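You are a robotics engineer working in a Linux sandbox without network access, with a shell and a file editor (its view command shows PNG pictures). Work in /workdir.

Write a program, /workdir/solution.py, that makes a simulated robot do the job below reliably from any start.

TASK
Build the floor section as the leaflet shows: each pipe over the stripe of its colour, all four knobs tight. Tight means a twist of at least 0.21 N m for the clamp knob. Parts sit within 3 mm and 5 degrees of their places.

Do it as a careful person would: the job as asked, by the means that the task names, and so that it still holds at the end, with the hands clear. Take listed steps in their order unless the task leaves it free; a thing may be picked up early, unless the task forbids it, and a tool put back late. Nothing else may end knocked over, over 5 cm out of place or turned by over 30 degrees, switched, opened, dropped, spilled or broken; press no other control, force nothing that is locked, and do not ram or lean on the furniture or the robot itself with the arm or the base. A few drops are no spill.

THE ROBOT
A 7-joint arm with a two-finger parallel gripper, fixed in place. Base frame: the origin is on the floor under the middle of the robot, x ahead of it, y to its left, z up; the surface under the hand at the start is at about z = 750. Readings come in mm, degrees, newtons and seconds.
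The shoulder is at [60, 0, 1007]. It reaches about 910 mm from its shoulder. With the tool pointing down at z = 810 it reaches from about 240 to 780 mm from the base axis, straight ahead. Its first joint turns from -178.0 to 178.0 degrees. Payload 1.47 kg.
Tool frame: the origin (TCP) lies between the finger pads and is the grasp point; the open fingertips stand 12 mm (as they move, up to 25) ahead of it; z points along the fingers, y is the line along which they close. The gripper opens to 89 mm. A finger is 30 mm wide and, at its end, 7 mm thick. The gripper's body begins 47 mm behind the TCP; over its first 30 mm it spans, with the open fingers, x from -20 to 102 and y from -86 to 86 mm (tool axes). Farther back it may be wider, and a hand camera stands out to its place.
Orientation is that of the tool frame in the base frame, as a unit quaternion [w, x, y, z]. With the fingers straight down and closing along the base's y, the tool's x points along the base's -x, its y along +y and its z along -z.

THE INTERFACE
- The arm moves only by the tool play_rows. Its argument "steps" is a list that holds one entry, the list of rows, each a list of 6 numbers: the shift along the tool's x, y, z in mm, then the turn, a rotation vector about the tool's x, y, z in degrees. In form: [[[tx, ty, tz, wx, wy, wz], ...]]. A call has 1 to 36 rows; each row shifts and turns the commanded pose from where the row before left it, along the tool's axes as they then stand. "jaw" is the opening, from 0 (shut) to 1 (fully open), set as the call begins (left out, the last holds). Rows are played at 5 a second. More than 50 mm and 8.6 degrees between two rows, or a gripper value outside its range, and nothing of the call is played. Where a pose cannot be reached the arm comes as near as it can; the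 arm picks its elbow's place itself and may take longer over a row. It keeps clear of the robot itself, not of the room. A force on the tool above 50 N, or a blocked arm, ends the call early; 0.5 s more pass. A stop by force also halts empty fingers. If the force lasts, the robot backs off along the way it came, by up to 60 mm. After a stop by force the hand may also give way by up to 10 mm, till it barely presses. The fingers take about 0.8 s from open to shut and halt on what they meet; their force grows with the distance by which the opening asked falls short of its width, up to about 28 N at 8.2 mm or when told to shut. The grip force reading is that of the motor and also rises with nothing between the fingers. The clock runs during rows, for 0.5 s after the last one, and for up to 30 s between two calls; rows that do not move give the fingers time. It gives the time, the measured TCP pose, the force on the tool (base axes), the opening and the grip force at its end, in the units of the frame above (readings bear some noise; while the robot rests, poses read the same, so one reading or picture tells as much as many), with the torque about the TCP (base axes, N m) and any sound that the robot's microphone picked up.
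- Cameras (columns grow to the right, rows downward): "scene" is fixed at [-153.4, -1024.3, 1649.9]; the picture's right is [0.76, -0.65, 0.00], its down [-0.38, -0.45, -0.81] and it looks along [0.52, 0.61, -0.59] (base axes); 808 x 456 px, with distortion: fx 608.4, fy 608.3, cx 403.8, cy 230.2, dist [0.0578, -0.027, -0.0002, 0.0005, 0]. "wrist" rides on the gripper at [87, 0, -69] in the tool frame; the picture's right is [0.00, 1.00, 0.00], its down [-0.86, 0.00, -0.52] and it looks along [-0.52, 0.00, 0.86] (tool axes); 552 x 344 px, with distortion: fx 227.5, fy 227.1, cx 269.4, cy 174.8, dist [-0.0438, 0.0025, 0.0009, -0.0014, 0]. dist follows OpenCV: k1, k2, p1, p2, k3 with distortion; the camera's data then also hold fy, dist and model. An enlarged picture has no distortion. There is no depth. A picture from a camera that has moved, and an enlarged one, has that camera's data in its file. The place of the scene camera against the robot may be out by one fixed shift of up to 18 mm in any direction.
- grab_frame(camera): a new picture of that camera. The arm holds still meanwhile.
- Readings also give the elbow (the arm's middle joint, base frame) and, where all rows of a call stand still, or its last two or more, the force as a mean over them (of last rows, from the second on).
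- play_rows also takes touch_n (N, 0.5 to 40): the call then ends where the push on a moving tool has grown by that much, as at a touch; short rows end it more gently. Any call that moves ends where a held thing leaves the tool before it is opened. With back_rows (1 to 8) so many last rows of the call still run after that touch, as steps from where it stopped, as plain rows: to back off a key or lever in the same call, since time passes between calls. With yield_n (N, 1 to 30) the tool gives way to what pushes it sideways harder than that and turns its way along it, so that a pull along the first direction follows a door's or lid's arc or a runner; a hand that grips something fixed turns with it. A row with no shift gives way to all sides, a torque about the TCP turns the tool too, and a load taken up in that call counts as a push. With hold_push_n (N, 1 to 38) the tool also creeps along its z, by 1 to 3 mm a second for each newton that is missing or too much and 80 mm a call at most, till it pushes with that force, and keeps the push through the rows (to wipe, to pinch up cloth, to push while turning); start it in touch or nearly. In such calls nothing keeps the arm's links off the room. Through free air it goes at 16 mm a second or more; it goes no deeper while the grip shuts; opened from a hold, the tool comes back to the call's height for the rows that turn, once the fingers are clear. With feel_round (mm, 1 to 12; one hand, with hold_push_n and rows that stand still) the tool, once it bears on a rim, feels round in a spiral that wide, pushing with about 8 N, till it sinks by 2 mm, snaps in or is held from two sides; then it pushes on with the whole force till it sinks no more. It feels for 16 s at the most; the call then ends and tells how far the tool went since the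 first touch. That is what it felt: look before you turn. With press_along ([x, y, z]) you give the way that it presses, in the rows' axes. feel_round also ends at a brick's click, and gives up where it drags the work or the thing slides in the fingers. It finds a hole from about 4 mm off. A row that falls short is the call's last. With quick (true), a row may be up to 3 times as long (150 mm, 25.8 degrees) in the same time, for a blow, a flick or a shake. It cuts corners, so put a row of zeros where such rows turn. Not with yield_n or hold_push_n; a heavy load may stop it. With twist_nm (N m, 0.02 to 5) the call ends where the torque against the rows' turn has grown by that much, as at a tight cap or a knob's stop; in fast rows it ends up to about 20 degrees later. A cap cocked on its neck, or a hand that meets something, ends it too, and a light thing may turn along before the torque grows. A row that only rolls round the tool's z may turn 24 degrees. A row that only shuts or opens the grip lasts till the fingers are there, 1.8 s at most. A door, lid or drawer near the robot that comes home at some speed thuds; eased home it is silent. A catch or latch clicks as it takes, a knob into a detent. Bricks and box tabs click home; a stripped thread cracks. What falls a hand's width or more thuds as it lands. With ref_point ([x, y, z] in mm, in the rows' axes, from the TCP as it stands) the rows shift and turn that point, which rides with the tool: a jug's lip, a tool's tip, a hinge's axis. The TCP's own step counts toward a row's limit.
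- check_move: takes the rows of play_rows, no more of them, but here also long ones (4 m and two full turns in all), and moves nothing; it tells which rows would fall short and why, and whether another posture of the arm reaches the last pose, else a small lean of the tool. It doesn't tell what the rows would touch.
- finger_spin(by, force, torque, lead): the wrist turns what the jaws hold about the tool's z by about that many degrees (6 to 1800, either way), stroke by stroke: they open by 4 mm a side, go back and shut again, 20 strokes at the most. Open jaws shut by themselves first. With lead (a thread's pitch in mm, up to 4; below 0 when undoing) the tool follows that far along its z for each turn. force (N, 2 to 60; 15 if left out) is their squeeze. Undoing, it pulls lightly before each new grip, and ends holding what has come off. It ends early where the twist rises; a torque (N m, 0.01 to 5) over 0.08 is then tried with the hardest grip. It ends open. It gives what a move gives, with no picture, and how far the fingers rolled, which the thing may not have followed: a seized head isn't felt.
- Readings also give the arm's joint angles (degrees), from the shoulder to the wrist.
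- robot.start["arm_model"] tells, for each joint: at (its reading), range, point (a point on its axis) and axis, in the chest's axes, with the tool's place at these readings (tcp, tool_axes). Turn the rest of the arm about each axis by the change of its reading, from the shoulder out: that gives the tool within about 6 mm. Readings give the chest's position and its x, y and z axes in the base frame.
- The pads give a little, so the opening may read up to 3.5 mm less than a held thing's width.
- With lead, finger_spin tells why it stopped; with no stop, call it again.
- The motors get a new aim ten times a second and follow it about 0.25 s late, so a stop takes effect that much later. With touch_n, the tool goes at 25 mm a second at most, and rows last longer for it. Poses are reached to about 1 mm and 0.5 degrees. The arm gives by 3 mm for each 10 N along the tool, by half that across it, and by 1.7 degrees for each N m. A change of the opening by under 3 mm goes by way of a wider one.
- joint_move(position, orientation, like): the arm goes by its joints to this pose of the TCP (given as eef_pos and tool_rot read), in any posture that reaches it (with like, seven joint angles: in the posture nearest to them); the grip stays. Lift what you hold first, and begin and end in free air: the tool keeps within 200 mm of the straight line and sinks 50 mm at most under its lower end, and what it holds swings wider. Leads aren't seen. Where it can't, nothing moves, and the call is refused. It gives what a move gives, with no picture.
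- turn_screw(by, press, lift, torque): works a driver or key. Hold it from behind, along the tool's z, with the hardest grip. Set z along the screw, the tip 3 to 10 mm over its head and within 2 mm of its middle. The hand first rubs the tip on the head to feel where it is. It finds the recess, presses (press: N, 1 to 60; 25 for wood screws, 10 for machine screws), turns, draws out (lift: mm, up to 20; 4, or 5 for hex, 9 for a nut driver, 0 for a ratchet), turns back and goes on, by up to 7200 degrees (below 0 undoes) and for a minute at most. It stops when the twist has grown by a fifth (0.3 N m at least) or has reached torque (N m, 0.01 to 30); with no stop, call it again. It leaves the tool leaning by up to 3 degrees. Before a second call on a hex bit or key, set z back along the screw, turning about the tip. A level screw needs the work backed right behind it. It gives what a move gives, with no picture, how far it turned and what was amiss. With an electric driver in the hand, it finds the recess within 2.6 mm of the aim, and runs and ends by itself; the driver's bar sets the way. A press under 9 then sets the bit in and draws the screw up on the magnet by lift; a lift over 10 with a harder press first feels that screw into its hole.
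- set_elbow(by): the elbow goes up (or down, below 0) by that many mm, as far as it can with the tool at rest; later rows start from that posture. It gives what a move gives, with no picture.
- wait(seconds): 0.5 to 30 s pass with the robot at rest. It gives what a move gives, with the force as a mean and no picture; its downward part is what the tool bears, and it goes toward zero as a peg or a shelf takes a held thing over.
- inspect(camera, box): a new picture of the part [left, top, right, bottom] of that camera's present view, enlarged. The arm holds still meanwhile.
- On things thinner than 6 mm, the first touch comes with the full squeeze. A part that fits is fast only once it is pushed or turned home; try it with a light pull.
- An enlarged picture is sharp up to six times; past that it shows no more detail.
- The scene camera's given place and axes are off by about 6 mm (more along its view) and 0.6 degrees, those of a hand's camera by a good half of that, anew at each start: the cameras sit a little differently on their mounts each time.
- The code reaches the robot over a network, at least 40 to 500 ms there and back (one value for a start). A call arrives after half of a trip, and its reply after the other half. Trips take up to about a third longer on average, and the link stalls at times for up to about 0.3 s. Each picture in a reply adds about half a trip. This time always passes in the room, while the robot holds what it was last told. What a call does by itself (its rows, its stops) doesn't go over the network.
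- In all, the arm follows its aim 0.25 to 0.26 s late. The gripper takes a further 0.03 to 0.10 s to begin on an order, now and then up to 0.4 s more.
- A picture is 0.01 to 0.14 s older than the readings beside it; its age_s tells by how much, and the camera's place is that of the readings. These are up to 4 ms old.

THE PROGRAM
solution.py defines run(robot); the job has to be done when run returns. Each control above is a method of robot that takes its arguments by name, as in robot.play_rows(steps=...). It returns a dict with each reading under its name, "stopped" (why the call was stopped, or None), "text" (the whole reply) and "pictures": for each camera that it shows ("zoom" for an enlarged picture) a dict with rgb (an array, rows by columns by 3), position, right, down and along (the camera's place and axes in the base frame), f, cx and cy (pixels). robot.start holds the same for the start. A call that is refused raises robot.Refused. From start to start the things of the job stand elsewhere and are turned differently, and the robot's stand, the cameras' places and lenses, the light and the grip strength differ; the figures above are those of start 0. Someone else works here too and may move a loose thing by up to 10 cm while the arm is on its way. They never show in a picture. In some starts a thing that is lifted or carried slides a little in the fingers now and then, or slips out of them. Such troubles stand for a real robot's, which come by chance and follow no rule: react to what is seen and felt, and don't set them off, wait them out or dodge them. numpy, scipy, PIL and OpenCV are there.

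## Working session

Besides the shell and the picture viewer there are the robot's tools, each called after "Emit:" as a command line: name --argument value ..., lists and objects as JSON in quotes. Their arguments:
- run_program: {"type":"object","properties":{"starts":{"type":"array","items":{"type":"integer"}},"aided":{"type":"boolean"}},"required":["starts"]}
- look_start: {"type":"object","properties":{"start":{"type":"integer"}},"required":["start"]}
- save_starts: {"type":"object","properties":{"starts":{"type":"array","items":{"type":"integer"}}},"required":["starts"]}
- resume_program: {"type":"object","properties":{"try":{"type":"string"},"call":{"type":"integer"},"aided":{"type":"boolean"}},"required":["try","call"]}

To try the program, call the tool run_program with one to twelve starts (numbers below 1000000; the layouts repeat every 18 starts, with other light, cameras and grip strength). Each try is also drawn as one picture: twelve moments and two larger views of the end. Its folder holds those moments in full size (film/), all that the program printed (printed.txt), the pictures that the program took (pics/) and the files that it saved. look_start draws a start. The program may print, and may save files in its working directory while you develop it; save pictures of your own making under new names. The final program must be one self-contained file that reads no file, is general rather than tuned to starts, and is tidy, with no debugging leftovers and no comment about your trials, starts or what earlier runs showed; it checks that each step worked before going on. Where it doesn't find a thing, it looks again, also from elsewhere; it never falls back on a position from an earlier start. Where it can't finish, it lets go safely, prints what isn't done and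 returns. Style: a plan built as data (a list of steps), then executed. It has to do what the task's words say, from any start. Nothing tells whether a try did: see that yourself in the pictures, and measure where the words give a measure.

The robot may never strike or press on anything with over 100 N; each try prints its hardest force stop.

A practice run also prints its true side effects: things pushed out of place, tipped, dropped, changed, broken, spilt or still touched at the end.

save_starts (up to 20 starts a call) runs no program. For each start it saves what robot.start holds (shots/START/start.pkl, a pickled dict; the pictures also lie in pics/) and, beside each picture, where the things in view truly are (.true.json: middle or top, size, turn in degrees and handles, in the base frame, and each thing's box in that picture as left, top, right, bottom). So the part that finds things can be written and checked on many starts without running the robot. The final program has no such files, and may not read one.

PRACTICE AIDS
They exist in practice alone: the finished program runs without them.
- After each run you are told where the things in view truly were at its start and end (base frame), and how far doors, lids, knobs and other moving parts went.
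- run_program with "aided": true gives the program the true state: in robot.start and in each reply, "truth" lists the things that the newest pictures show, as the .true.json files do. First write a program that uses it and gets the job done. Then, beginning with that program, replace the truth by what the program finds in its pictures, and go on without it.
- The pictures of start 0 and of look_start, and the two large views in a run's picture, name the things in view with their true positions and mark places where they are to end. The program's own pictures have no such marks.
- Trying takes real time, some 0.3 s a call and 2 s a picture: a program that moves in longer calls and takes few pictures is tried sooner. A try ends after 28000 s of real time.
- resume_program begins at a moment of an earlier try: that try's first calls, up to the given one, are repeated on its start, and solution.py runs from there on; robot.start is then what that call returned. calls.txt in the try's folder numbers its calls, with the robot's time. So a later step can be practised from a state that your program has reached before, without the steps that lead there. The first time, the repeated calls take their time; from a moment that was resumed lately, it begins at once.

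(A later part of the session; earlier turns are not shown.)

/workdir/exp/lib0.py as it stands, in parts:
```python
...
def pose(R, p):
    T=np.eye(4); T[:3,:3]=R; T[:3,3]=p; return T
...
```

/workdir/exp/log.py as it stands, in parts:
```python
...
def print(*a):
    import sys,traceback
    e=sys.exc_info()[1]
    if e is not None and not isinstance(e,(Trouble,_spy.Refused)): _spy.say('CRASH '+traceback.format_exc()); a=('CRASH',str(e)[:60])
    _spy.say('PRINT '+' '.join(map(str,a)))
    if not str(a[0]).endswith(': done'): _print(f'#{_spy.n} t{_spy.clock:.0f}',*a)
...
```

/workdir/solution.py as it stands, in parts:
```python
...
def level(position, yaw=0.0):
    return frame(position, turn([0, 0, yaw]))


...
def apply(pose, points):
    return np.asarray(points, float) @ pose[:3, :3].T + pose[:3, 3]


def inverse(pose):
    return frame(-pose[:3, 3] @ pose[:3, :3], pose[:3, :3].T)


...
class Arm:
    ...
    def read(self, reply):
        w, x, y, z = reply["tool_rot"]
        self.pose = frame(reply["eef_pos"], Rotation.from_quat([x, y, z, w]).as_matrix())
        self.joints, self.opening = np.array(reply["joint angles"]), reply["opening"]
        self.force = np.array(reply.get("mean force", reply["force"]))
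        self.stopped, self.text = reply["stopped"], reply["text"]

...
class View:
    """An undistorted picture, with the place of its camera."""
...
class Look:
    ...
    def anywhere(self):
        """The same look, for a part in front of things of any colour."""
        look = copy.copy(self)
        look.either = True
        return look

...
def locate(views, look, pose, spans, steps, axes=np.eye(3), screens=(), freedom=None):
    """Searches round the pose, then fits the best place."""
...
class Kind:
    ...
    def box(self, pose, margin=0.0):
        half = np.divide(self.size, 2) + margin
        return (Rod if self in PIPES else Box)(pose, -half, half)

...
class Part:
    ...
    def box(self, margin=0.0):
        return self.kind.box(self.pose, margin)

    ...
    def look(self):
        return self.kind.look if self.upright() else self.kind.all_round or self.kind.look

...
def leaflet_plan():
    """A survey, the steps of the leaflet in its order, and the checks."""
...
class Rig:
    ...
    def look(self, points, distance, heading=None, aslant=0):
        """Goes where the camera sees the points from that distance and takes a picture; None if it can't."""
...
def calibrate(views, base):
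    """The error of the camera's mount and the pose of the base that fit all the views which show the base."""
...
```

```bash
cd /workdir && cat > tmp_final/offsets.py <<'E'
import numpy as np
D={
120:dict(base=[(496,68)],joist=[(482,-56),(496,68),(511,192)],guard=[(481,-55),(496,68),(511,192)],pipe=[(479,70),(514,66)],batten=[(429,77),(563,60)],knob=[(421,17),(436,136),(556,1),(571,120)]),
121:dict(base=[(517,31)],joist=[(522,-93),(517,32),(512,156)],guard=[(522,-92),(518,31),(511,156)],pipe=[(499,31),(535,32)],batten=[(449,29),(584,35)],knob=[(451,-31),(446,89),(587,-26),(582,94)]),
122:dict(base=[(476,-51)],joist=[(475,-176),(476,-51),(478,74)],guard=[(475,-176),(476,-51),(477,74)],pipe=[(458,-51),(495,-51)],batten=[(408,-50),(544,-51)],knob=[(407,-110),(408,10),(543,-111),(544,8)]),
123:dict(base=[(445,57)],joist=[(450,-67),(445,58),(440,183)],guard=[(450,-67),(445,58),(440,182)],pipe=[(428,57),(464,59)],batten=[(377,55),(513,61)],knob=[(379,-5),(374,115),(515,0),(510,120)]),
124:dict(base=[(496,22)],joist=[(485,-103),(496,22),(507,147)],guard=[(485,-102),(495,23),(506,146)],pipe=[(478,26),(515,23)],batten=[(429,28),(563,17)],knob=[(423,-32),(433,88),(558,-44),(569,76)]),
125:dict(base=[(537,48)],joist=[(531,-78),(537,47),(544,173)],guard=[(530,-77),(538,47),(543,173)],pipe=[(520,50),(556,47)],batten=[(469,52),(605,44)],knob=[(466,-9),(472,111),(602,-16),(608,104)]),
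126:dict(base=[(568,-47)],joist=[(578,-171),(568,-47),(558,78)],guard=[(579,-171),(567,-47),(558,78)],pipe=[(550,-48),(585,-46)],batten=[(500,-53),(635,-42)],knob=[(505,-113),(495,7),(641,-101),(631,18)]),
127:dict(base=[(498,-110)],joist=[(497,-235),(498,-110),(498,15)],guard=[(498,-235),(496,-110),(499,14)],pipe=[(479,-110),(516,-110)],batten=[(430,-110),(566,-111)],knob=[(430,-170),(430,-50),(566,-170),(566,-50)]),
128:dict(base=[(444,74)],joist=[(459,-50),(444,75),(429,199)],guard=[(459,-51),(444,75),(429,199)],pipe=[(426,71),(461,77)],batten=[(376,67),(512,82)],knob=[(384,6),(369,125),(519,23),(504,142)]),
129:dict(base=[(438,16)],joist=[(433,-109),(438,16),(442,140)],guard=[(433,-109),(438,16),(442,141)],pipe=[(419,17),(455,14)],batten=[(370,19),(505,12)],knob=[(367,-42),(372,78),(503,-47),(508,73)]),
130:dict(base=[(427,64)],joist=[(428,-61),(427,64),(427,189)],guard=[(427,-61),(427,63),(428,188)],pipe=[(410,63),(445,63)],batten=[(360,64),(495,63)],knob=[(359,4),(359,124),(495,4),(495,124)]),
131:dict(base=[(548,16)],joist=[(534,-108),(548,16),(562,140)],guard=[(534,-108),(548,15),(561,140)],pipe=[(530,17),(566,14)],batten=[(480,24),(616,9)],knob=[(473,-36),(487,83),(608,-51),(622,68)]),
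}
M=dict(base=[(0,0)],joist=[(0,-125),(0,0),(0,125)],guard=[(0,-125),(0,0),(0,125)],pipe=[(-18,0),(18,0)],batten=[(-68,0),(68,0)],knob=[(-68,-60),(-68,60),(68,-60),(68,60)])
c=lambda a:np.array([complex(*p) for p in a])
for k,d in D.items():
    P=c(d['base']+d['knob']);Q=c(M['base']+M['knob'])
    o=P.mean();r=np.sum((P-o)*Q.conj());r/=abs(r)
    print(k,{n:np.round(np.abs((c(d[n])-o)/r-c(M[n])),1).tolist() for n in ('joist','pipe','guard','batten','knob')})
E
python3 tmp_final/offsets.py; sed -n 1485,1515p solution.py; sed -n 2515,2593p solution.py
```

```text
120 {'joist': [1.2, 0.4, 0.5], 'pipe': [1.0, 0.3], 'guard': [0.7, 0.4, 0.5], 'batten': [0.6, 0.5], 'knob': [0.3, 0.3, 0.5, 0.4]}
121 {'joist': [0.7, 0.7, 0.4], 'pipe': [0.5, 0.4], 'guard': [1.6, 1.5, 0.8], 'batten': [0.4, 1.1], 'knob': [0.2, 0.4, 0.1, 0.2]}
122 {'joist': [0.7, 0.4, 1.2], 'pipe': [0.5, 1.4], 'guard': [0.7, 0.4, 0.3], 'batten': [0.4, 0.6], 'knob': [0.1, 0.2, 0.5, 0.6]}
123 {'joist': [0.7, 0.7, 0.7], 'pipe': [1.4, 1.7], 'guard': [0.7, 0.7, 0.4], 'batten': [0.4, 1.1], 'knob': [0.2, 0.4, 0.1, 0.2]}
124 {'joist': [0.5, 0.2, 0.5], 'pipe': [2.4, 2.9], 'guard': [0.5, 1.3, 0.9], 'batten': [0.9, 1.1], 'knob': [0.3, 0.4, 0.4, 0.3]}
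125 {'joist': [0.8, 0.6, 0.9], 'pipe': [1.8, 1.1], 'guard': [0.7, 1.2, 0.7], 'batten': [1.0, 0.2], 'knob': [0.1, 0.1, 0.3, 0.1]}
126 {'joist': [0.9, 0.2, 0.8], 'pipe': [0.7, 1.0], 'guard': [0.9, 1.0, 0.8], 'batten': [0.3, 0.9], 'knob': [0.4, 0.2, 0.4, 0.4]}
127 {'joist': [1.0, 0.0, 0.0], 'pipe': [1.0, 0.0], 'guard': [0.0, 2.0, 1.4], 'batten': [0.0, 1.0], 'knob': [0.0, 0.0, 0.0, 0.0]}
128 {'joist': [0.6, 1.0, 1.2], 'pipe': [0.8, 1.1], 'guard': [1.2, 1.0, 1.2], 'batten': [1.6, 0.7], 'knob': [0.0, 0.0, 0.0, 0.0]}
129 {'joist': [0.4, 0.6, 0.7], 'pipe': [0.9, 1.1], 'guard': [0.4, 0.6, 0.7], 'batten': [0.8, 1.1], 'knob': [0.4, 0.2, 0.2, 0.1]}
130 {'joist': [1.0, 0.0, 0.0], 'pipe': [1.4, 1.0], 'guard': [0.0, 1.0, 1.4], 'batten': [1.0, 1.0], 'knob': [0.0, 0.0, 0.0, 0.0]}
131 {'joist': [0.6, 0.4, 0.3], 'pipe': [1.1, 0.5], 'guard': [0.6, 1.1, 0.8], 'batten': [0.3, 1.1], 'knob': [0.3, 0.4, 0.5, 0.1]}
    def review_built(self, views):
        """Pipes and guards that were knocked out of place count as loose again, and so do the guards if a pipe has to be laid anew."""
        for step in [step for step in self.built if step.kind in (*PIPES, GUARD)]:
            part = self.built.pop(step, None)
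            if part is None:
                continue
            fit = self.seat_fit(step, views)
            if fit.count < 100 or (fit.support > 0.45 and self.in_place(step, fit.pose, PLAY + 0.3)):
                self.built[step] = part
            elif fit.support > 0.7:
                self.loose.append(Part(step.kind, fit.pose))
            if step.kind in PIPES and step not in self.built and not self.in_notches(step, fit.pose):
                self.loose += [Part(GUARD, self.base @ self.built.pop(guard).pose) for guard in list(self.built) if guard.kind is GUARD]

    def seat_fit(self, step, views, *without):
        swing, stride = {KNOB: (30, 4), DOWEL: (0, 1)}.get(step.kind, (3, 1))
        seat, along = self.base @ step.seat, 18 if step.kind in (*PIPES, GUARD) else 6
        return locate(views, step.kind.look.anywhere(), seat, [along, 4.5, 0, 0, 0, swing], [0.75, 0.75, 1, 1, 1, stride],
                      seat[:3, :3], self.boxes(*without), [6, 6, 0, 0, 0, swing])

    def in_place(self, step, pose, play):
        seat = self.base @ step.seat
        askew = 0 if step.kind.round else abs(wrap(yaw_of(pose) - yaw_of(seat), 180))
        return apart(pose, seat) < play and askew < 1.5 * play and abs(pose[2, 3] - seat[2, 3]) < 3 and pose[2, 2] > 0.995

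    def in_notches(self, step, pose):
        """Whether the step is a pipe's, and the pose is in its seat but for a shift along it."""
        seat = self.base @ step.seat
        shift = apply(inverse(seat), pose[:3, 3])[0]
        return step.kind in PIPES and abs(shift) < 45 and self.in_place(step, shifted(pose, -shift * seat[:3, 0]), PLAY)

    def check_seat(self, step):
        """Looks at the part in the step's seat. If it is out of place it counts as loose again."""
        scene, kind = self.scene, step.kind
        part = Part(kind, scene.base @ step.seat)
        scene.loose.append(part)
        for heading in yaw_of(self.arm.aim) + np.array([0, 90, -90]):
            view = self.rig.look(part.box(8).corners, viewing_distance(kind), heading)
            self.surveyor.track_base()
            fit = scene.seat_fit(step, [view] if view else [], part)
            if fit.support >= 0.6:
                break
        if fit.support < 0.6:
            self.doubt(part, "the part is not to be seen in its place")
        part.pose = fit.pose
        if not scene.in_place(step, fit.pose, PLAY * (2 if kind in (DOWEL, JOIST, BATTEN, KNOB) else 1)):
            raise Trouble(f"the part sits {apart(fit.pose, scene.base @ step.seat):.1f} mm from its place")
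        scene.loose.remove(part)
        scene.built[step] = Part(kind, step.seat if kind.round else inverse(scene.base) @ fit.pose)

    # ---- the knobs and the last look

    def screw_down(self):
        """Spins the knob under the hand till it is tight. True if the twist rose to the torque."""
        opening = KNOB.size[0] + 14
        self.rig.hold(None)
        for _ in range(6):
            self.arm.spin(opening, by=1440, lead=PITCH, torque=TIGHT)
            tight = "torque asked for" in self.arm.text
            if tight:
                break
        self.arm.grip(opening)
        self.arm.move(shifted(self.arm.aim, 25 * UP), 8)
        self.arm.wind(0)
        self.rig.rise()
        return tight

    def tighten(self, step):
        """Tries a knob again, now that the whole section has settled under all four."""
        rig, scene = self.rig, self.scene
        fitted = next(other for other in scene.built if other.name == step.name)
        knob = scene.built.pop(fitted)
        try:
            part = Part(KNOB, scene.base @ knob.pose)
            self.planner.begin_search()
            move = self.planner.best_move(part, [part.pose], straight=True)
            pose = move and self.aim_at(move)
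        finally:
            scene.built[fitted] = knob
        if pose is None:  # its stud still tells where it is
            if not self.surveyor.track_base() or move is None:
                raise Trouble("the knob is not to be seen or reached")
            pose = move.grip.on(scene.base @ knob.pose)
        rig.travel(pose, move.grip.opening)
        if rig.lower(pose, 20) > 3:
            scene.missed.append(pose)
            raise Trouble("the hand touched something above the knob")
        self.arm.home_in(pose)
        if not self.screw_down():
            raise Trouble("the twist does not rise")
        self.passed.add(step)

    def inspect(self, step):
        """Looks the whole section over. What is out of its seat becomes a step to do again."""
        seated = len(self.scene.built)
        self.surveyor.search(self.scene.base[:3, 3] + 60 * UP)
        if len(self.scene.built) == seated:
            self.passed.add(step)


def run(robot):
    builder, plan = Builder(robot), leaflet_plan()
    try:
        builder.execute(plan)
        builder.recover()
        builder.arm.move(shifted(builder.arm.aim, 40 * UP))
    except builder.failures as trouble:
        print(trouble)
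    undone = ", ".join(f"{step.action} {step.name}" for step in builder.undone(plan))
    print(f"Not done: {undone}" if undone else "The floor section is built.")
```

```bash
cd /workdir && ls; ls src tools 2>/dev/null | head -80; grep -n "^PLAY\|^TIGHT" solution.py; f=$(ls shots/*/pics/*.true.json | head -1); echo $f; head -c 700 $f; echo; ls -la --time-style=full-iso runs/038_start120/solution.py runs/038_start131/printed.txt runs/037_start108/printed.txt runs/038_start120/pics | head -8
```

```text
__pycache__
data
exp
pics
runs
shots
solution.py
src
src_v017
src_v019
src_v021
src_v021b
src_v023
src_v024
src_v026
src_v029
src_v030
src_v031
src_v032
start0
tmp_final
src:
00_head.py
10_arm.py
20_vision.py
30_parts.py
33_colour.py
35_find.py
40_scene.py
50_rig.py
60_build.py
1360:PLAY = 2.3  # how far from its place a part is accepted
2161:TIGHT = 0.32       # N m, with a margin over what the task asks
shots/0/pics/000_scene.true.json
{"time_s": 0.0, "things": [{"name": "floor section base", "centre": [568.0, -47.0, 808.0], "size": [300.0, 190.0, 117.0], "yaw": -85.0, "tilt": 0, "foot_top_z": [750.0, 867.0], "box": [300, 172, 440, 277]}, {"name": "fluted dowel", "centre": [420.0, 187.0, 770.0], "size": [10.0, 10.0, 40.0], "yaw": 3.0, "tilt": 0, "foot_top_z": [750.0, 790.0], "box": [263, 199, 269, 214]}, {"name": "fluted dowel", "centre": [442.0, 423.0, 770.0], "size": [10.0, 10.0, 40.0], "yaw": -107.0, "tilt": 0, "foot_top_z": [750.0, 790.0], "box": [227, 161, 233, 174]}, {"name": "fluted dowel", "centre": [760.0, 332.0, 770.0], "size": [10.0, 10.0, 40.0], "yaw": -59.0, "tilt": 0, "foot_top_z": [750.0, 790.0], "box": [340
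-rw-r--r-- 1 agent agent     83 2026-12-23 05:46:29.483862812 +0000 runs/037_start108/printed.txt
-rw-r--r-- 1 agent agent 136793 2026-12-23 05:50:48.074267470 +0000 runs/038_start120/solution.py
-rw-r--r-- 1 agent agent    557 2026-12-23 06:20:28.191283137 +0000 runs/038_start131/printed.txt

runs/038_start120/pics:
total 33492
drwxr-xr-x 2 agent agent  12288 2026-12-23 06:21:11.304676521 +0000 .
drwxr-xr-x 4 agent agent   4096 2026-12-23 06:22:15.859965422 +0000 ..
```

```bash
cd /workdir && sed -n 2290,2345p solution.py; sed -n 2404,2514p solution.py; sed -n 779,793p solution.py
```

```text
    def aim_at(self, move):
        """The tool's pose for the grip, after a fresh look at the part; None if it isn't seen there."""
        part, pose = move.part, move.grip.on(move.part.pose)
        view = self.rig.look(part.box(8).corners, viewing_distance(part.kind), yaw_of(pose))
        if view is None:
            return pose
        fit = Finder([view], self.scene, part).refit(part)
        if fit.count < 12:
            return pose
        if fit.support < 0.5:
            return None
        if part.kind.round and abs(part.pose[2, 2]) > 0.9:
            fit.pose[:3, :3] = part.pose[:3, :3]
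        part.pose = fit.pose
        return move.grip.on(part.pose)

    def take(self, move):
        rig, arm, scene = self.rig, self.arm, self.scene
        part, grip, kind = move.part, move.grip, move.part.kind
        pose = self.aim_at(move)
        if pose is None:
            self.doubt(part, "the part is not where it was seen before")
        scene.missed.append(pose)  # till it has worked
        rig.travel(pose, grip.opening)
        short = rig.lower(pose, max(kind.depth + 20, scene.floor + 95 - pose[2, 3]))
        if short > 3:
            self.doubt(part, f"the hand touched something {short:.0f} mm above the grip")
        arm.grip(0)
        if abs(arm.opening - grip.width) > 3.5:
            closed_at = arm.opening
            arm.grip(grip.opening)
            self.doubt(part, f"the fingers closed to {closed_at:.0f} mm, not to {grip.width:.0f}")
        scene.missed.pop()
        scene.loose.remove(part)
        self.origin = part.pose
        rig.hold(Part(kind, squared(inverse(arm.pose) @ part.pose, kind)))
        rig.rise()

    def check_hold(self, beside=np.zeros((0, 3))):
        """Sees how the part sits in the fingers now. Gives the view, which also shows the points `beside`."""
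        rig, held, kind = self.rig, self.rig.held, self.rig.held.kind
        points = apply(self.arm.pose, np.clip(held.box(8).corners, [-45, -60, -60], [105, 60, 60]))
        view = rig.shoot(np.vstack([points, beside]), bare=False)
        fingers = [Box(view.tool, np.subtract(low, 1), np.add(high, 1)) for low, high in finger_blocks(self.arm.opening)]
        pose, axes = view.tool @ held.pose, view.tool[:3, :3]
        pads = apply(view.tool, [0, 0, tip_length(self.arm.opening) - kind.depth / 2])
        look = kind.look if len(kind.look.edges(view, pose)[0]) else kind.all_round
        fits = [settle([view], look.anywhere(), shifted(nudged(pose, np.eye(6)[4] * angle, axes, pads), -UP * sag),
                       [0.1, 0.2, 3, 0, 2, 0], 1.5, axes, fingers, pads) for sag, angle in SLIDES]
        fit = max(fits, key=lambda fit: fit.support + 0.12 * (fit is fits[0]))
        if fit.support < 0.45:
            raise Trouble("the part is not to be made out in the fingers")
        rig.hold(Part(kind, inverse(view.tool) @ fit.pose))
        return view

    def let_go(self):
    def seat(self, step, move):
        variant = inverse(self.scene.base) @ move.target
        self.take(move)
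        short = self.insert(step, variant)
        if step.kind is not KNOB:
            self.let_go()
            if short > 3 and step.kind in (DOWEL, JOIST, BATTEN):
                self.press_home(step)
            self.check_seat(step)
        elif self.screw_down():
            self.scene.built[step] = Part(KNOB, step.seat)
        else:
            self.surveyor.search((self.scene.base @ step.seat)[:3, 3], 220)
            raise Trouble("the knob does not take on its thread")

    def insert(self, step, variant):
        """Brings the held part over its seat and down into it. Tells how far short of the bottom it stays."""
        rig, arm, scene, kind = self.rig, self.arm, self.scene, step.kind
        for _ in range(3):
            rig.travel(scene.base @ variant @ inverse(rig.held.pose))
            if not self.surveyor.track_base():
                continue
            seat, target = scene.base @ step.seat, scene.base @ variant
            view = self.check_hold()
            if kind is DOWEL:
                hover = shifted(target @ inverse(rig.held.pose), UP * (kind.entry + 20))
                rig.free_move(between(arm.aim, hover, 25) + [hover] * 2)
                view = self.check_hold(apply(seat, ring(12, 0)))
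                hole = locate([view], HOLE, seat, [3, 3, 0, 0, 0, 0], [0.5] * 6, screens=[kind.box(view.tool @ rig.held.pose)])
                if hole.support > 0.6 and hole.count > 12:
                    target = shifted(target, hole.pose[:3, 3] - seat[:3, 3])
            if self.peck(target @ inverse(rig.held.pose), kind):
                if kind in (*PIPES, GUARD):
                    self.centre(target)
                return (arm.pose @ rig.held.pose - target)[2, 3]
        self.put_back()
        self.surveyor.search((scene.base @ step.seat)[:3, 3], 260)
        raise Trouble("it does not go in")

    def peck(self, goal, kind):
        """Presses the held part down at the goal and, where it is blocked, a little to each side. True once it is in."""
        rig, arm = self.rig, self.arm
        hover, axes = shifted(goal, UP * (kind.entry + 4)), turn([0, 0, yaw_of(goal)])
        end = goal[2, 3] + (3 if kind is KNOB else -2)
        if kind is GUARD:  # it is let go just above its seat, where the fingertips can't drag the pipes
            end = goal[2, 3] + self.scene.base[2, 3] + 64 - apply(goal, hand_points(arm.opening)[0])[:, 2].min()
        if rig.lower(hover, 12) > 2:
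            return False
        for offset in PECKS:
            spot = shifted(hover, axes @ [*offset, 0])
            if any(offset):
                rig.free_move(between(arm.aim, frame([*arm.aim[:2, 3], hover[2, 3]], arm.aim[:3, :3]), 5))
            arm.home_in(spot)
            rig.press(end, 7)
            if kind is not KNOB and end + 3.5 < arm.pose[2, 3] < goal[2, 3] + kind.entry - 1:
                rig.press(end, 9)
            gap = arm.pose[2, 3] - max(end, goal[2, 3])
            if gap < 10 and self.catch_thread() if kind is KNOB else gap <= max(kind.drop + 4, 6):
                return True
        return False

    def catch_thread(self):
        """Gives the held knob a first turn under a light push. True if it then withstands a light pull."""
        arm = self.arm
        resting = frame([*arm.aim[:2, 3], arm.pose[2, 3]], arm.aim[:3, :3])
        rolled = [shifted(resting @ turned([0, 0, angle]), -2 * UP) for angle in (0, 0, 20, 40, 60, 60)]
        arm.play(rolled + [shifted(rolled[-1], 5 * UP)] * 4)
        caught = arm.force[2] < -2.2
        arm.play([shifted(rolled[-1], UP * (1 if caught else 7))])
        return caught

    def centre(self, target):
        """Eases off, and slides the held pipe or guard along its seat by what the hand has strayed."""
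        arm, along = self.arm, target[:3, 0]
        for rise in (max(arm.pose[2, 3] - arm.aim[2, 3], 0) + 0.5, 0, 0):
            miss = (target - arm.pose @ self.rig.held.pose)[:3, 3] @ along
            if abs(miss) < 0.6:
                return
            arm.play([shifted(arm.aim, UP * rise), shifted(arm.aim, UP * rise + along * np.clip(miss, -3, 3))])

    def press_home(self, step):
        """Presses on the part with the shut fingers, since it was let go above its seat."""
        seat, boxes = self.scene.base @ step.seat, self.scene.boxes()
        top = seat @ frame([0, 0, step.kind.size[2] / 2 + tip_length(0)])
        pose = min((top @ frame(rotation=pointing(yaw)) for yaw in range(0, 360, 90)), key=lambda pose: self.planner.strain(pose, 0, boxes))
        self.rig.travel(pose, 0)
        proud = self.rig.lower(shifted(pose, -4 * UP), 30, 10) - 4
        if proud > 2.5:
            self.scene.loose.append(Part(step.kind, shifted(seat, UP * max(proud, 3.5))))
            raise Trouble(f"the part stands {proud:.0f} mm proud")

    def push_home(self, step, part):
        """Pushes a pipe along its notches into its place, with the shut fingers against the end that sticks out."""
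        rig, scene = self.rig, self.scene
        shift = apply(inverse(scene.base @ step.seat), part.pose[:3, 3])[0]
        side = math.copysign(1, shift)
        tips = step.seat[:3, 3] + [side * (step.kind.size[0] / 2 + 15), 0, -6]
        ends, run_up = [frame(tips + UP * tip_length(0), pointing(yaw)) for yaw in (0, 180)], frame([shift + side * 8, 0, 0])
        costs = [self.planner.strain(scene.base @ run_up @ end, 0, scene.boxes()) for end in ends]
        if math.isinf(min(costs)):
            self.doubt(part, "the hand can't get at the pipe's end")
        end = ends[np.argmin(costs)]
        rig.travel(scene.base @ run_up @ end, 0)
        if not self.surveyor.track_base() or rig.lower(scene.base @ run_up @ end, 60) > 3:
            raise Trouble("the way to the pipe's end is not clear")
        self.arm.home_in(scene.base @ run_up @ end)
        self.arm.play(between(self.arm.aim, self.arm.aim @ inverse(self.arm.pose) @ scene.base @ end, 1.5), touch_n=8)
        rig.free_move([shifted(self.arm.aim, scene.base[:3, 0] * side * 5)])
        scene.loose.remove(part)
        self.check_seat(step)

JOIST = Kind("joist", (186, 38, 63), (WOODY, 0.03, 0.7), Look(JOIST_TOP, tint=PALE), Look(JOIST_FACES, either=True, spacing=5.0),
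             strips=[(37.4, 31.5, AS_IT_IS), (37.4, 31.5, OVER), (62, 19, SIDES[0]), (62, 19, turned([-90, 0, 0]))],
             depth=28, shallow=11, offsets=(0, 35, -35, 65, -65), entry=22, stopover=(0, 90, 0))
RED_PIPE, BLUE_PIPE = PIPES = [
    Kind(name, (320, 16, 16), (tint, 0.6, 9), Look(bodies=[cylinder(8, 160)[:, ::-1]], tint=tint, spacing=3.0),
         strips=[(16, 0, AS_IT_IS)], offsets=(74, -74, 48, -48, 140, -140), entry=17, rolls=(0, 12, -12, 24, -24))
    for name, tint in (("red pipe", RUDDY), ("blue pipe", BLUISH))]
GUARD = Kind("guard", (80, 44, 18.5), (WOODY, -1, 0.3), Look(GUARD_TOP, either=True, spacing=3.0),
             Look(GUARD_FACES, either=True, spacing=3.0), strips=[(43.2, 9.25, AS_IT_IS), (43.2, -7.75, OVER)],
             depth=5, shallow=10, offsets=(0, 20, -20), entry=17, drop=2.5, ends=(32, -32), stopover=(0, 91.5, 0))
BATTEN = Kind("batten", (300, 50, 18), (RUDDY, 0.2, 1.0), Look(BATTEN_TOP, tint=RUDDY, spacing=5.0),
              Look(BATTEN_FACES, either=True, spacing=5.0), strips=[(49.5, 9, AS_IT_IS), (17.5, 25, SIDES[0])],
              offsets=(0, 25, -25, 90, -90), entry=28, stopover=(55, 0, 0))
KNOB = Kind("knob", (33, 33, 20), (LIGHT, -9, -0.4), Look(KNOB_RING, KNOB_BODIES, -LIGHT, spacing=2.0),
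            round=True, shallow=7, entry=10, drop=7.5, stopover=(90, 0, 0))
```

```bash
cd /workdir && ls -t exp | head -30; grep -n "^class View" -A62 solution.py | head -120; sed -n 1926,2008p solution.py; sed -n 2029,2066p solution.py; sed -n 2100,2160p solution.py
```

```text
t3.py
res.py
short.py
t2.py
t1.py
h108.py
near.py
lint.py
log.py
all.py
hang.py
flipt.py
e4.py
lg.py
spint.py
d1.py
dragt.py
pk.py
nat.py
dbg.py
e3.out
q.py
push.py
e3.py
pl.py
e2.py
fr2.py
fr.py
tb2.py
tb.py
382:class View:
383-    """An undistorted picture, with the place of its camera."""
384-
385-    def __init__(self, picture, mount_error):
386-        self.given = frame(picture["position"], camera_axes(picture))
387-        self.focal, self.centre = picture["f"], np.array([picture["cx"], picture["cy"]])
388-        self.image = cv2.GaussianBlur((picture["rgb"].astype(np.float32) + 12) ** GAMMA, (0, 0), 0.6)
389-        self.correct(mount_error)
390-
391-    def correct(self, mount_error):
392-        self.camera = self.given @ frame(mount_error[:3], turn(mount_error[3:]))
393-        self.eye = self.camera[:3, 3]
394-
395-    def project(self, points):
396-        seen = (points - self.eye) @ self.camera[:3, :3]
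397-        return seen[..., :2] / np.maximum(seen[..., 2:], 1.0) * self.focal + self.centre
398-
399-    def rays(self, spots):
400-        flat = (np.asarray(spots, float) - self.centre) / self.focal
401-        return unit(np.concatenate([flat, np.ones_like(flat[..., :1])], axis=-1) @ self.camera[:3, :3].T)
402-
403-    def ground(self, spots, z):
404-        """Where the rays through the spots meet the level z."""
405-        rays = self.rays(spots)
406-        return self.eye + rays * (z - self.eye[2]) / np.minimum(rays[..., 2:], -0.05)
407-
408-    def tinted(self, tint):
409-        return np.log(self.image) @ (tint / GAMMA).astype(np.float32)
410-
411-    @functools.cached_property
412-    def segments(self):
413-        """The two ends of each straight edge."""
414-        detector, found = cv2.createLineSegmentDetector(quant=1.2), [np.zeros((0, 2, 2))]
415-        for tint in (LIGHT, WOODY):
416-            image = self.tinted(tint)
417-            ends = detector.detect(np.nan_to_num((image - np.nanmedian(image)) * 100 + 150).clip(0, 255).astype(np.uint8))[0]
418-            found += [] if ends is None else [ends.reshape(-1, 2, 2)]
419-        ends = np.concatenate(found)
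420-        return ends[np.linalg.norm(ends[:, 1] - ends[:, 0], axis=1) > 13]
421-
422-    def scale(self, point):
423-        """Pixels for each mm at that point."""
424-        return self.focal / max((point - self.eye) @ self.camera[:3, 2], 1.0)
425-
426-    def colour(self, points):
427-        """The log colour at the points."""
428-        return np.log(sample(self.image, self.project(np.atleast_2d(points)))) / GAMMA
429-
430-    def brightness(self):
431-        return np.nanpercentile(self.tinted(LIGHT)[::4, ::4], 70)
432-
433-    def shows(self, point):
434-        return bool(np.isfinite(self.colour(point)).all())
435-
436-    def blank(self, points):
437-        """Ignores what lies behind the convex body with these corners."""
438-        mask = np.zeros(self.image.shape[:2], np.uint8)
439-        cv2.fillConvexPoly(mask, cv2.convexHull(np.round(self.project(points)).astype(np.int32)), 1)
440-        self.image[mask > 0] = np.nan
441-
442-
443-@dataclass
444-class Line:
    def shoot(self, points, bare=True):
        """An enlarged picture of the points; with `bare`, the fingers and their load are blanked out."""
        seen = apply(inverse(self.arm.pose @ self.mount), points)
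        spots = np.clip(seen[:, :2] / np.maximum(seen[:, 2:], 1) * self.focal + self.centre, 0, self.frame_size)
        low, high = spots.min(axis=0) - 4, spots.max(axis=0) + 4
        size = self.frame_size * np.clip(((high - low) / self.frame_size).max(), 1 / 6, 1)
        corner = np.clip((low + high - size) / 2, 0, self.frame_size - size)
        reply = self.robot.inspect(camera="wrist", box=[int(value) for value in (*corner, *(corner + size))])
        picture = reply["pictures"]["zoom"]
        tool = frame(self.arm.pose[:3, 3], camera_axes(picture) @ self.mount[:3, :3].T)
        view = View(dict(picture, position=apply(tool, CAMERA)), self.mount_error)  # in the frame of the arm's readings
        view.tool = tool
        if bare:
            for low, high in finger_blocks(self.arm.opening):
                view.blank(apply(view.tool, corners(np.subtract(low, 1.5), np.add(high, 1.5))))
            if self.held:
                view.blank(apply(view.tool, self.held.box(3).corners))
        return view

    def look(self, points, distance, heading=None, aslant=0):
        """Goes where the camera sees the points from that distance and takes a picture; None if it can't."""
        middle = (points.min(axis=0) + points.max(axis=0)) / 2
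        heading = self.arm.chain.bearing(middle) if heading is None else heading
        pose = self.planner.viewpoint(middle, distance, heading, aslant)
        if pose is None:
            return None
        self.travel(pose)
        return self.shoot(points)

    def look_over(self, place, distance, headings, aslant=0):
        """Wide views round a place, from these sides."""
        views, patch = [], ring(distance * 0.44, np.clip(place[2], self.scene.floor + 15, self.scene.floor + 60), place[:2])
        for heading in headings:
            try:
                views.append(self.look(patch, distance, heading, aslant))
            except Trouble as trouble:
                print(f"a view is left out: {trouble}")
        return [view for view in views if view]

    def look_round(self, place, distance):
        """Views of a place from straight above and from four sides."""
        bearing, side = self.arm.chain.bearing(place), 1 if self.arm.chain.polar(self.arm.aim)[3] < 0 else -1
        views = self.look_over(place, distance, bearing - side * np.array([140, 55]), 22)
        views += self.look_over(place, distance, [bearing])
        return views + self.look_over(place, distance, bearing + side * np.array([55, 140]), 22)


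# ----------------------------------------------------------------------------- the survey

def viewing_distance(kind):
    return max(200, 1.2 * kind.size[0] + 20)


def calibrate(views, base):
    """The error of the camera's mount and the pose of the base that fit all the views which show the base."""
    fits = [(view, locate([view], BASE, base, [14, 14, 0, 0, 0, 2], [1.5, 1.5, 1, 1, 1, 1], freedom=[9, 9, 9, 0, 0, 3]))
            for view in views]
    fits = [(view, fit.pose) for view, fit in fits if fit.count > 150 and fit.support > 0.7]
    if len(fits) < 3:
        raise Trouble("too few views show the base")
    error = np.zeros(6)

    def errors(values, traces):
        for view in views:
            view.correct(values[:6])
        pose = nudged(base, np.r_[values[6:8], 0, 0, 0, values[8]])
        return np.concatenate([misfit(view, pose, traced) + values[9] for (view, _), traced in zip(fits, traces)]
                              + [values[:3] / 3, values[3:6] / 0.35])

    for reach in (1.5, 1, 1):
        traces = [trace(view, BASE, pose, reach) for view, pose in fits]
        values = least_squares(errors, np.r_[error, np.zeros(4)], args=(traces,), loss="soft_l1", f_scale=0.5).x
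        if np.median(np.abs(errors(values, traces))) > 0.5:
            raise Trouble("the views of the base do not agree")
        error, base = values[:6], nudged(base, np.r_[values[6:8], 0, 0, 0, values[8]])
        fits = [(view, base) for view, _ in fits]
    return error, base


class Surveyor:
    """Finds the base, the leaflet and the loose parts."""

    def __init__(self, rig):
    def find_base(self):
        top = TABLE + BASE_THICKNESS
        for place in np.array([(470, 20, top), (470, 200, top), (470, -200, top), (580, 0, top), (360, 0, top)]):
            for view in self.rig.look_over(place, 430, [0]):
                fits = [locate([view], STRIPES, pose, [5, 5, 0, 0, 0, 2], [1] * 6, freedom=[9, 9, 9, 0, 0, 3])
                        for pose in Chart([view], place[:2] - 260, place[:2] + 260).matches(STRIPES, top, 360, 5)]
                best = max(fits, key=lambda fit: fit.support * (fit.count > 220), default=None)
                if best and best.support > 0.7:
                    self.scene.base = level([*best.pose[:2, 3], top], yaw_of(best.pose))
                    return view
        raise Trouble("the base is not to be seen")

    def find_leaflet(self):
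        """The leaflet stands behind the base; till it is seen, that whole strip is kept clear of."""
        scene = self.scene
        guess = level([scene.base[0, 3] + 150, scene.base[1, 3], TABLE])
        scene.set_leaflet(shifted(guess, [20, 0, 0]), 60)
        for distance in (400, 470):
            view = self.rig.look(apply(guess, LEAFLET.bodies[0] * [1, 1.4, 1]), distance, 0)
            fit = view and locate([view], LEAFLET, guess, [70, 110, 0, 0, 0, 16], [6, 6, 1, 1, 1, 2],
                                  freedom=[30, 30, 8, 0, 3, 10])
            if fit and fit.support > 0.35:
                scene.set_leaflet(level([*fit.pose[:2, 3], TABLE], yaw_of(fit.pose)), 6)
                return

    def feel_base(self):
        """Finds the height of the base, and so that of the table, by a touch."""
        rig, scene = self.rig, self.scene
        bearing = rig.arm.chain.bearing(scene.base[:3, 3])
        touch = frame(scene.base[:3, 3] + UP * (tip_length(0) - 12), pointing(bearing + wrap(yaw_of(scene.base) - bearing, 90)))
        rig.travel(touch, 0)
        if not rig.lower(touch, 26, 3):
            raise Trouble("the base is not felt where it is seen")
        scene.base[2, 3] = rig.arm.pose[2, 3] - tip_length(0)
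        scene.floor = scene.base[2, 3] - BASE_THICKNESS

    def calibrate_camera(self, views):
        self.rig.mount_error, self.scene.base = calibrate(views, self.scene.base)
    def look_again(self, place, distance, *hints):
        views = self.rig.look_round(place, distance)
        self.scene.review(views, Chart(views, place[:2] - 0.75 * distance, place[:2] + 0.75 * distance, self.scene.leaflet), hints)

    def confirm(self):
        """Finds anew, from closer by, the parts that have fallen over or were not seen clearly."""
        scene = self.scene
        for _ in range(6):
            part = next((part for part in scene.loose if not part.sure), None)
            if part is None:
                return
            scene.loose.remove(part)
            self.look_again(part.pose[:3, 3], min(viewing_distance(part.kind) + 20, 350), part)
            found = [other for other in scene.of_kind(part.kind) if apart(other.pose, part.pose) < 60]
            for other in found:
                other.sure = True
            scene.refuted += [] if found else [part]

    def search(self, place, distance=330):
        """Looks at all that lies round a place."""
        self.look_again(place, distance)
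        self.confirm()

    def hunt(self, kind):
        """Looks for a part of that kind round the base and then all over the table."""
        scene = self.scene
        rows, columns, distance = [([-110, 110], [-80, 80], 230), ([-90, 90], [0], 280), ([-175, 0, 175], [0], 240)][self.rounds % 3]
        for x, y in itertools.product(rows, columns):
            self.search(apply(scene.base, [x, y, 0]), distance)
            if scene.of_kind(kind):
                return
        views = self.table_views()
        scene.review(views, self.table_chart(views, scene.leaflet))
        self.confirm()
        if not scene.of_kind(kind):
            scene.refuted.clear()
            self.in_vain += 1

    def track_base(self):
        """Fits the base anew as seen from here. If it isn't where it was, it is sought round about (then False)."""
        scene = self.scene
        look, view = scene.section_look(), self.rig.shoot(scene.base_box().corners)
        fit = locate([view], look, scene.base, [4, 4, 0, 0, 0, 2], [1, 1, 1, 1, 1, 0.5], screens=scene.boxes())
        if fit.support < 0.45 or fit.count < 40:
            views = self.rig.look_over(scene.base[:3, 3], 400, [-70, 70])
            for spans, steps in (([120, 120, 0, 0, 0, 36], [5, 5, 1, 1, 1, 2]), ([4, 4, 0, 0, 0, 2], [1, 1, 1, 1, 1, 0.5])):
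                fit = locate(views, look, scene.base, spans, steps, screens=scene.section())
                former, scene.base = scene.base, fit.pose
            if fit.support < 0.45:
                scene.base = former
                raise Trouble("the base is not to be made out")
            return False
        scene.base = fit.pose
        return True


# ----------------------------------------------------------------------------- building

ATTEMPTS = 24      # for each step
HUNTS = 9          # for lost parts, that may be in vain
PITCH = 1.25       # of the studs' thread
```

```bash
cd /workdir && ls runs/038_start124/pics | wc -l; ls runs/038_start124/pics | grep png | tr '\n' ' '; cat runs/038_start124/pics/711_zoom.json; grep -n "def locate" -A40 solution.py; grep -n "def settle" -A45 solution.py
```

```text
306
000_scene.png 000_wrist.png 005_zoom.png 008_zoom.png 011_zoom.png 015_zoom.png 018_zoom.png 026_zoom.png 030_zoom.png 033_zoom.png 036_zoom.png 039_zoom.png 042_zoom.png 044_zoom.png 047_zoom.png 049_zoom.png 052_zoom.png 054_zoom.png 057_zoom.png 061_zoom.png 064_zoom.png 067_zoom.png 069_zoom.png 073_zoom.png 076_zoom.png 078_zoom.png 081_zoom.png 084_zoom.png 087_zoom.png 089_zoom.png 091_zoom.png 095_zoom.png 097_zoom.png 100_zoom.png 103_zoom.png 111_zoom.png 112_zoom.png 114_zoom.png 125_zoom.png 127_zoom.png 129_zoom.png 138_zoom.png 139_zoom.png 141_zoom.png 154_zoom.png 155_zoom.png 157_zoom.png 165_zoom.png 166_zoom.png 168_zoom.png 177_zoom.png 178_zoom.png 181_zoom.png 189_zoom.png 190_zoom.png 192_zoom.png 203_zoom.png 204_zoom.png 207_zoom.png 214_zoom.png 215_zoom.png 218_zoom.png 226_zoom.png 227_zoom.png 230_zoom.png 233_zoom.png 248_zoom.png 251_zoom.png 253_zoom.png 255_zoom.png 257_zoom.png 260_zoom.png 268_zoom.png 269_zoom.png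 271_zoom.png 284_zoom.png 285_zoom.png 289_zoom.png 296_zoom.png 297_zoom.png 308_zoom.png 309_zoom.png 311_zoom.png 318_zoom.png 319_zoom.png 327_zoom.png 328_zoom.png 330_zoom.png 338_zoom.png 339_zoom.png 350_zoom.png 351_zoom.png 353_zoom.png 363_zoom.png 364_zoom.png 376_zoom.png 377_zoom.png 379_zoom.png 387_zoom.png 388_zoom.png 395_zoom.png 396_zoom.png 398_zoom.png 407_zoom.png 408_zoom.png 418_zoom.png 419_zoom.png 421_zoom.png 430_zoom.png 431_zoom.png 442_zoom.png 443_zoom.png 445_zoom.png 453_zoom.png 454_zoom.png 464_zoom.png 465_zoom.png 467_zoom.png 469_zoom.png 471_zoom.png 473_zoom.png 475_zoom.png 478_zoom.png 485_zoom.png 486_zoom.png 493_zoom.png 494_zoom.png 496_zoom.png 504_zoom.png 505_zoom.png 523_zoom.png 524_zoom.png 526_zoom.png 535_zoom.png 536_zoom.png 559_zoom.png 566_zoom.png 567_zoom.png 586_zoom.png 593_zoom.png 594_zoom.png 617_zoom.png 624_zoom.png 625_zoom.png 646_zoom.png 660_zoom.png 676_zoom.png 690_zoom.png 703_zoom.png 705_zoom.png 707_zoom.png 709_zoom.png 711_zoom.png {"position": [416.6, -48.9, 1122.1], "right": [-0.6826, 0.7309, -0.002], "down": [0.6247, 0.5848, 0.5175], "along": [0.3794, 0.352, -0.8557], "f": 346.3, "cx": 276.1, "cy": 284.0, "age_s": 0.026}624:def locate(views, look, pose, spans, steps, axes=np.eye(3), screens=(), freedom=None):
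625-    """Searches round the pose, then fits the best place."""
626-    twists = lattice(spans, steps)
627-    width = max(step for span, step in zip(spans[:3], steps) if span) * 0.7
628-    scores = [sweep(views, look, pose, some, width, axes, screens) for some in np.array_split(twists, len(twists) // 4000 + 1)]
629-    best = twists[np.concatenate(scores).argmax()]
630-    return settle(views, look, nudged(pose, best, axes), spans if freedom is None else freedom,
631-                  max(1.5, 1.5 * width), axes, screens)
632-
633-
634-
635-# ----------------------------------------------------------------------------- the kit
636-
637-TABLE = 750.0  # roughly; the true height is felt
638-BASE_THICKNESS = 26.0
639-STUD_HEIGHT = 91.0
640-JOIST_ROWS = (-125.0, 0.0, 125.0)
641-HOLES = [(x, y) for x in JOIST_ROWS for y in (60.0, -60.0)]
642-BATTEN_ROWS = (68.0, -68.0)
643-STUDS = [(x, y) for y in BATTEN_ROWS for x in (-60.0, 60.0)]
644-STRIPE_ROWS = (-18.0, 18.0)  # red, blue
645-
646-
647-def cylinder(radius, half, chamfer=0.0):
648-    return np.vstack([ring(r, s * z) for r, z in ((radius, half - chamfer), (radius - chamfer, half)) for s in (-1, 1)])
649-
650-
651-def knob_rim(z, inset=0.0):
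652-    angle = np.radians(np.add.outer(np.arange(0, 360, 60), [-14, -7, 0, 7, 14]).ravel())
653-    radius = np.tile([15.9, 16.75, 17.0, 16.75, 15.9], 6) - inset
654-    return np.c_[radius * np.cos(angle), radius * np.sin(angle), 0 * angle + z]
655-
656-
657-def turned(*vectors):
658-    """The pose after these turns, each about the axes that the one before has left."""
659-    return frame(rotation=functools.reduce(np.matmul, map(turn, vectors), np.eye(3)))
660-
661-
662-def faces(lines, *poses):
663-    return [line.placed(pose) for pose in poses for line in lines]
664-
598:def settle(views, look, pose, freedom, reach=2.0, axes=np.eye(3), screens=(), pivot=None):
599-    """Fits the pose to the edges. `freedom` tells how far it is free along and about each axis."""
600-    if not views:
601-        return Fit(pose, 0.0, 0)
602-    freedom = np.asarray(freedom, float)
603-    free = np.flatnonzero(freedom)
604-    basis, first, amounts = np.diag(freedom)[:, free], pose, np.zeros(len(free))
605-    scales = [view.scale(pose[:3, 3]) for view in views]
606-    slack = [max(0.35, 0.6 / scale) * scale for scale in scales]
607-
608-    def errors(values, traces):
609-        moved = nudged(first, basis @ values, axes, pivot)
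610-        return np.concatenate([misfit(view, moved, traced) / give for view, traced, give in zip(views, traces, slack)])
611-
612-    for near in (reach, (reach + 1) / 2, 1.0):
613-        traces = [trace(view, look, pose, near, screens) for view in views]
614-        for _ in range(4):
615-            now = errors(amounts, traces)
616-            slope = np.stack([(errors(amounts + 0.01 * e, traces) - now) / 0.01 for e in np.eye(len(free))], axis=1)
617-            weighted = slope.T / (1 + (now / near) ** 2) ** 2
618-            amounts -= np.linalg.solve(weighted @ slope + 4 * np.eye(len(free)), weighted @ now + 4 * amounts)
619-        pose = nudged(first, basis @ amounts, axes, pivot)
620-    count = sum(len(traced[0]) for traced in traces)
621-    return Fit(pose, float((np.abs(errors(amounts, traces)) < 1.8).sum() / max(count, 1)), count)
622-
623-
624-def locate(views, look, pose, spans, steps, axes=np.eye(3), screens=(), freedom=None):
625-    """Searches round the pose, then fits the best place."""
626-    twists = lattice(spans, steps)
627-    width = max(step for span, step in zip(spans[:3], steps) if span) * 0.7
628-    scores = [sweep(views, look, pose, some, width, axes, screens) for some in np.array_split(twists, len(twists) // 4000 + 1)]
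629-    best = twists[np.concatenate(scores).argmax()]
630-    return settle(views, look, nudged(pose, best, axes), spans if freedom is None else freedom,
631-                  max(1.5, 1.5 * width), axes, screens)
632-
633-
634-
635-# ----------------------------------------------------------------------------- the kit
636-
637-TABLE = 750.0  # roughly; the true height is felt
638-BASE_THICKNESS = 26.0
639-STUD_HEIGHT = 91.0
640-JOIST_ROWS = (-125.0, 0.0, 125.0)
641-HOLES = [(x, y) for x in JOIST_ROWS for y in (60.0, -60.0)]
642-BATTEN_ROWS = (68.0, -68.0)
643-STUDS = [(x, y) for y in BATTEN_ROWS for x in (-60.0, 60.0)]
```

```bash
cd /workdir && sed -n 1395,1409p solution.py; sed -n 2013,2028p solution.py; cat > tmp_final/pipes.py <<'E'
import sys,json,glob,importlib.util,numpy as np
from PIL import Image
sp=importlib.util.spec_from_file_location('S','solution.py');S=importlib.util.module_from_spec(sp);sys.modules['S']=S;sp.loader.exec_module(S)
import io,contextlib
with contextlib.redirect_stdout(io.StringIO()):
    exec(open('tmp_final/offsets.py').read())
def load(f,err=np.zeros(6)):
    d=json.load(open(f[:-3]+'json'));d['rgb']=np.array(Image.open(f).convert('RGB'));return S.View(d,err)
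for k in map(int,sys.argv[1:]):
    d=D[k];P=c(d['base']+d['knob']);Q=c(M['base']+M['knob']);o=P.mean();r=np.sum((P-o)*Q.conj());yaw=np.degrees(np.angle(r))+90
    fs=sorted(glob.glob(f'runs/038_start{k}/pics/*_zoom.png'),key=lambda f:int(f.split('/')[-1].split('_')[0]))
    red_near=k not in (127,131)
    base=S.level([o.real,o.imag,776],yaw+(180 if red_near else 0))
    err,b=S.calibrate([load(f) for f in fs[:18]],base)
    views=[load(f,err) for f in fs[-5:]]
    plan=[s for s in S.leaflet_plan() if s.action=='fit']
    parts=[S.Part(s.kind,base@s.seat) for s in plan if s.kind is not S.DOWEL]
    out={}
    for p,s in zip(parts,[s for s in plan if s.kind is not S.DOWEL]):
        if s.kind is S.JOIST: continue
        scr=[q.box() for q in parts if q is not p]
        sw,st={S.KNOB:(30,4)}.get(s.kind,(3,1))
        fit=S.locate(views,s.kind.look.anywhere(),p.pose,[6,4.5,0,0,0,sw],[.75,.75,1,1,1,st],p.pose[:3,:3],scr,[6,6,0,0,0,sw])
        out[s.name]=(S.apply(S.inverse(p.pose),fit.pose[:3,3])[:2] if s.kind is not S.GUARD else (base[:3,:3].T@(fit.pose[:3,3]-p.pose[:3,3]))[:2],fit.support,fit.count)
    ref=np.mean([v[0] for n,v in out.items() if 'knob' in n],axis=0)
    print(k,'knob ref',ref.round(2),{n:((v[0]-ref).round(1).tolist(),round(v[1],2),v[2]) for n,v in out.items() if 'pipe' in n or 'guard' in n},flush=True)
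E
nproc; for k in 124 125 123 127 120 130 128 122; do (OMP_NUM_THREADS=1 timeout 300 python3 tmp_final/pipes.py $k 2>&1 | tail -3) & done; wait
```

```text
    def section_things(self):
        if self.base is None:
            return []
        found = [("base", self.base_box())] + [(y, Box(self.base, (-100, y - 6, -1), (100, y + 6, 0.1))) for y in STRIPE_ROWS]
        found += [("stud", Box(self.base, (x - r, y - r, 0), (x + r, y + r, top)))
                  for x, y in STUDS for r, top in ((4, STUD_HEIGHT), (7, 7))]
        return found + [(part.kind, part.kind.box(self.base @ part.pose)) for part in self.built.values()]

    def section(self):
        """Boxes round the base, its studs and what is built on it."""
        return [box for _, box in self.section_things()]

    def section_look(self):
        return Look(BASE.lines + STUD_TOPS + [line.placed(part.pose) for part in self.built.values() for line in part.kind.look.lines])

    def begin(self):
        """Takes stock of everything from scratch; a repeat looks at the base from other sides."""
        rig, arm, scene = self.rig, self.rig.arm, self.scene
        sides = np.array([115, -115, 0] if scene.base is None else [130, 60, -130, -60, 0])
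        scene.loose, scene.fixtures = [], []
        rig.free_move(between(arm.aim, frame([*arm.aim[:2, 3], TABLE + 350], arm.aim[:3, :3]), 45))
        arm.jump(frame([400, 20, TABLE + 365], pointing(0, 12)))
        views = [self.find_base()]
        self.find_leaflet()
        views += rig.look_over(scene.base[:3, 3] - 11 * UP, 260, arm.chain.bearing(scene.base[:3, 3]) + sides)
        self.feel_base()
        self.calibrate_camera(views)
        views += self.table_views()
        self.calibrate_camera(views)
        self.take_stock(views)

2
124 knob ref [-1.31 -1.25] {'red pipe 1': ([-2.3, 0.1], 0.82, 490), 'blue pipe 1': ([-2.3, 0.8], 0.89, 476), 'guard 1': ([-0.4, -1.0], 0.87, 373), 'guard 2': ([-1.1, -1.2], 0.89, 380), 'guard 3': ([-0.5, -0.7], 0.86, 364)}
122 knob ref [-1.11 -1.  ] {'red pipe 1': ([0.8, 0.1], 0.89, 486), 'blue pipe 1': ([-0.0, 1.0], 0.9, 495), 'guard 1': ([0.3, -0.5], 0.97, 369), 'guard 2': ([-0.0, -0.6], 0.96, 382), 'guard 3': ([-0.0, 0.6], 0.81, 394)}
128 knob ref [-1.23 -1.47] {'red pipe 1': ([0.7, -0.1], 0.84, 492), 'blue pipe 1': ([-0.8, -0.3], 0.86, 486), 'guard 1': ([-1.1, 1.0], 0.79, 404), 'guard 2': ([-1.1, 0.8], 0.92, 396), 'guard 3': ([0.6, -0.7], 0.85, 378)}
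123 knob ref [1.37 0.61] {'red pipe 1': ([0.1, 1.3], 0.84, 488), 'blue pipe 1': ([-0.5, 1.1], 0.91, 486), 'guard 1': ([0.1, -0.6], 0.81, 410), 'guard 2': ([-0.5, 0.6], 0.93, 410), 'guard 3': ([-0.0, 0.8], 0.91, 400)}
127 knob ref [0.89 0.29] {'red pipe 1': ([0.5, 0.1], 0.92, 464), 'blue pipe 1': ([0.4, 0.8], 0.95, 484), 'guard 1': ([0.0, -0.0], 0.86, 386), 'guard 2': ([0.6, 2.3], 0.88, 380), 'guard 3': ([-0.2, -0.1], 0.85, 372)}
125 knob ref [-1.46 -0.35] {'red pipe 1': ([-1.2, 0.8], 0.87, 483), 'blue pipe 1': ([-0.5, 1.1], 0.89, 487), 'guard 1': ([-0.2, -0.7], 0.84, 394), 'guard 2': ([0.2, 1.4], 0.91, 410), 'guard 3': ([0.0, -0.7], 0.91, 378)}
130 knob ref [ 0.5  -1.36] {'red pipe 1': ([0.7, 0.9], 0.82, 488), 'blue pipe 1': ([0.7, -0.4], 0.88, 480), 'guard 1': ([0.3, 1.0], 0.8, 392), 'guard 2': ([0.0, -1.1], 0.89, 380), 'guard 3': ([-0.1, -0.3], 0.91, 381)}
120 knob ref [1.29 0.73] {'red pipe 1': ([0.3, 0.6], 0.88, 474), 'blue pipe 1': ([0.5, 0.2], 0.95, 465), 'guard 1': ([-0.0, -0.5], 0.84, 394), 'guard 2': ([0.1, -0.6], 0.89, 410), 'guard 3': ([-0.0, -0.5], 0.9, 391)}
```

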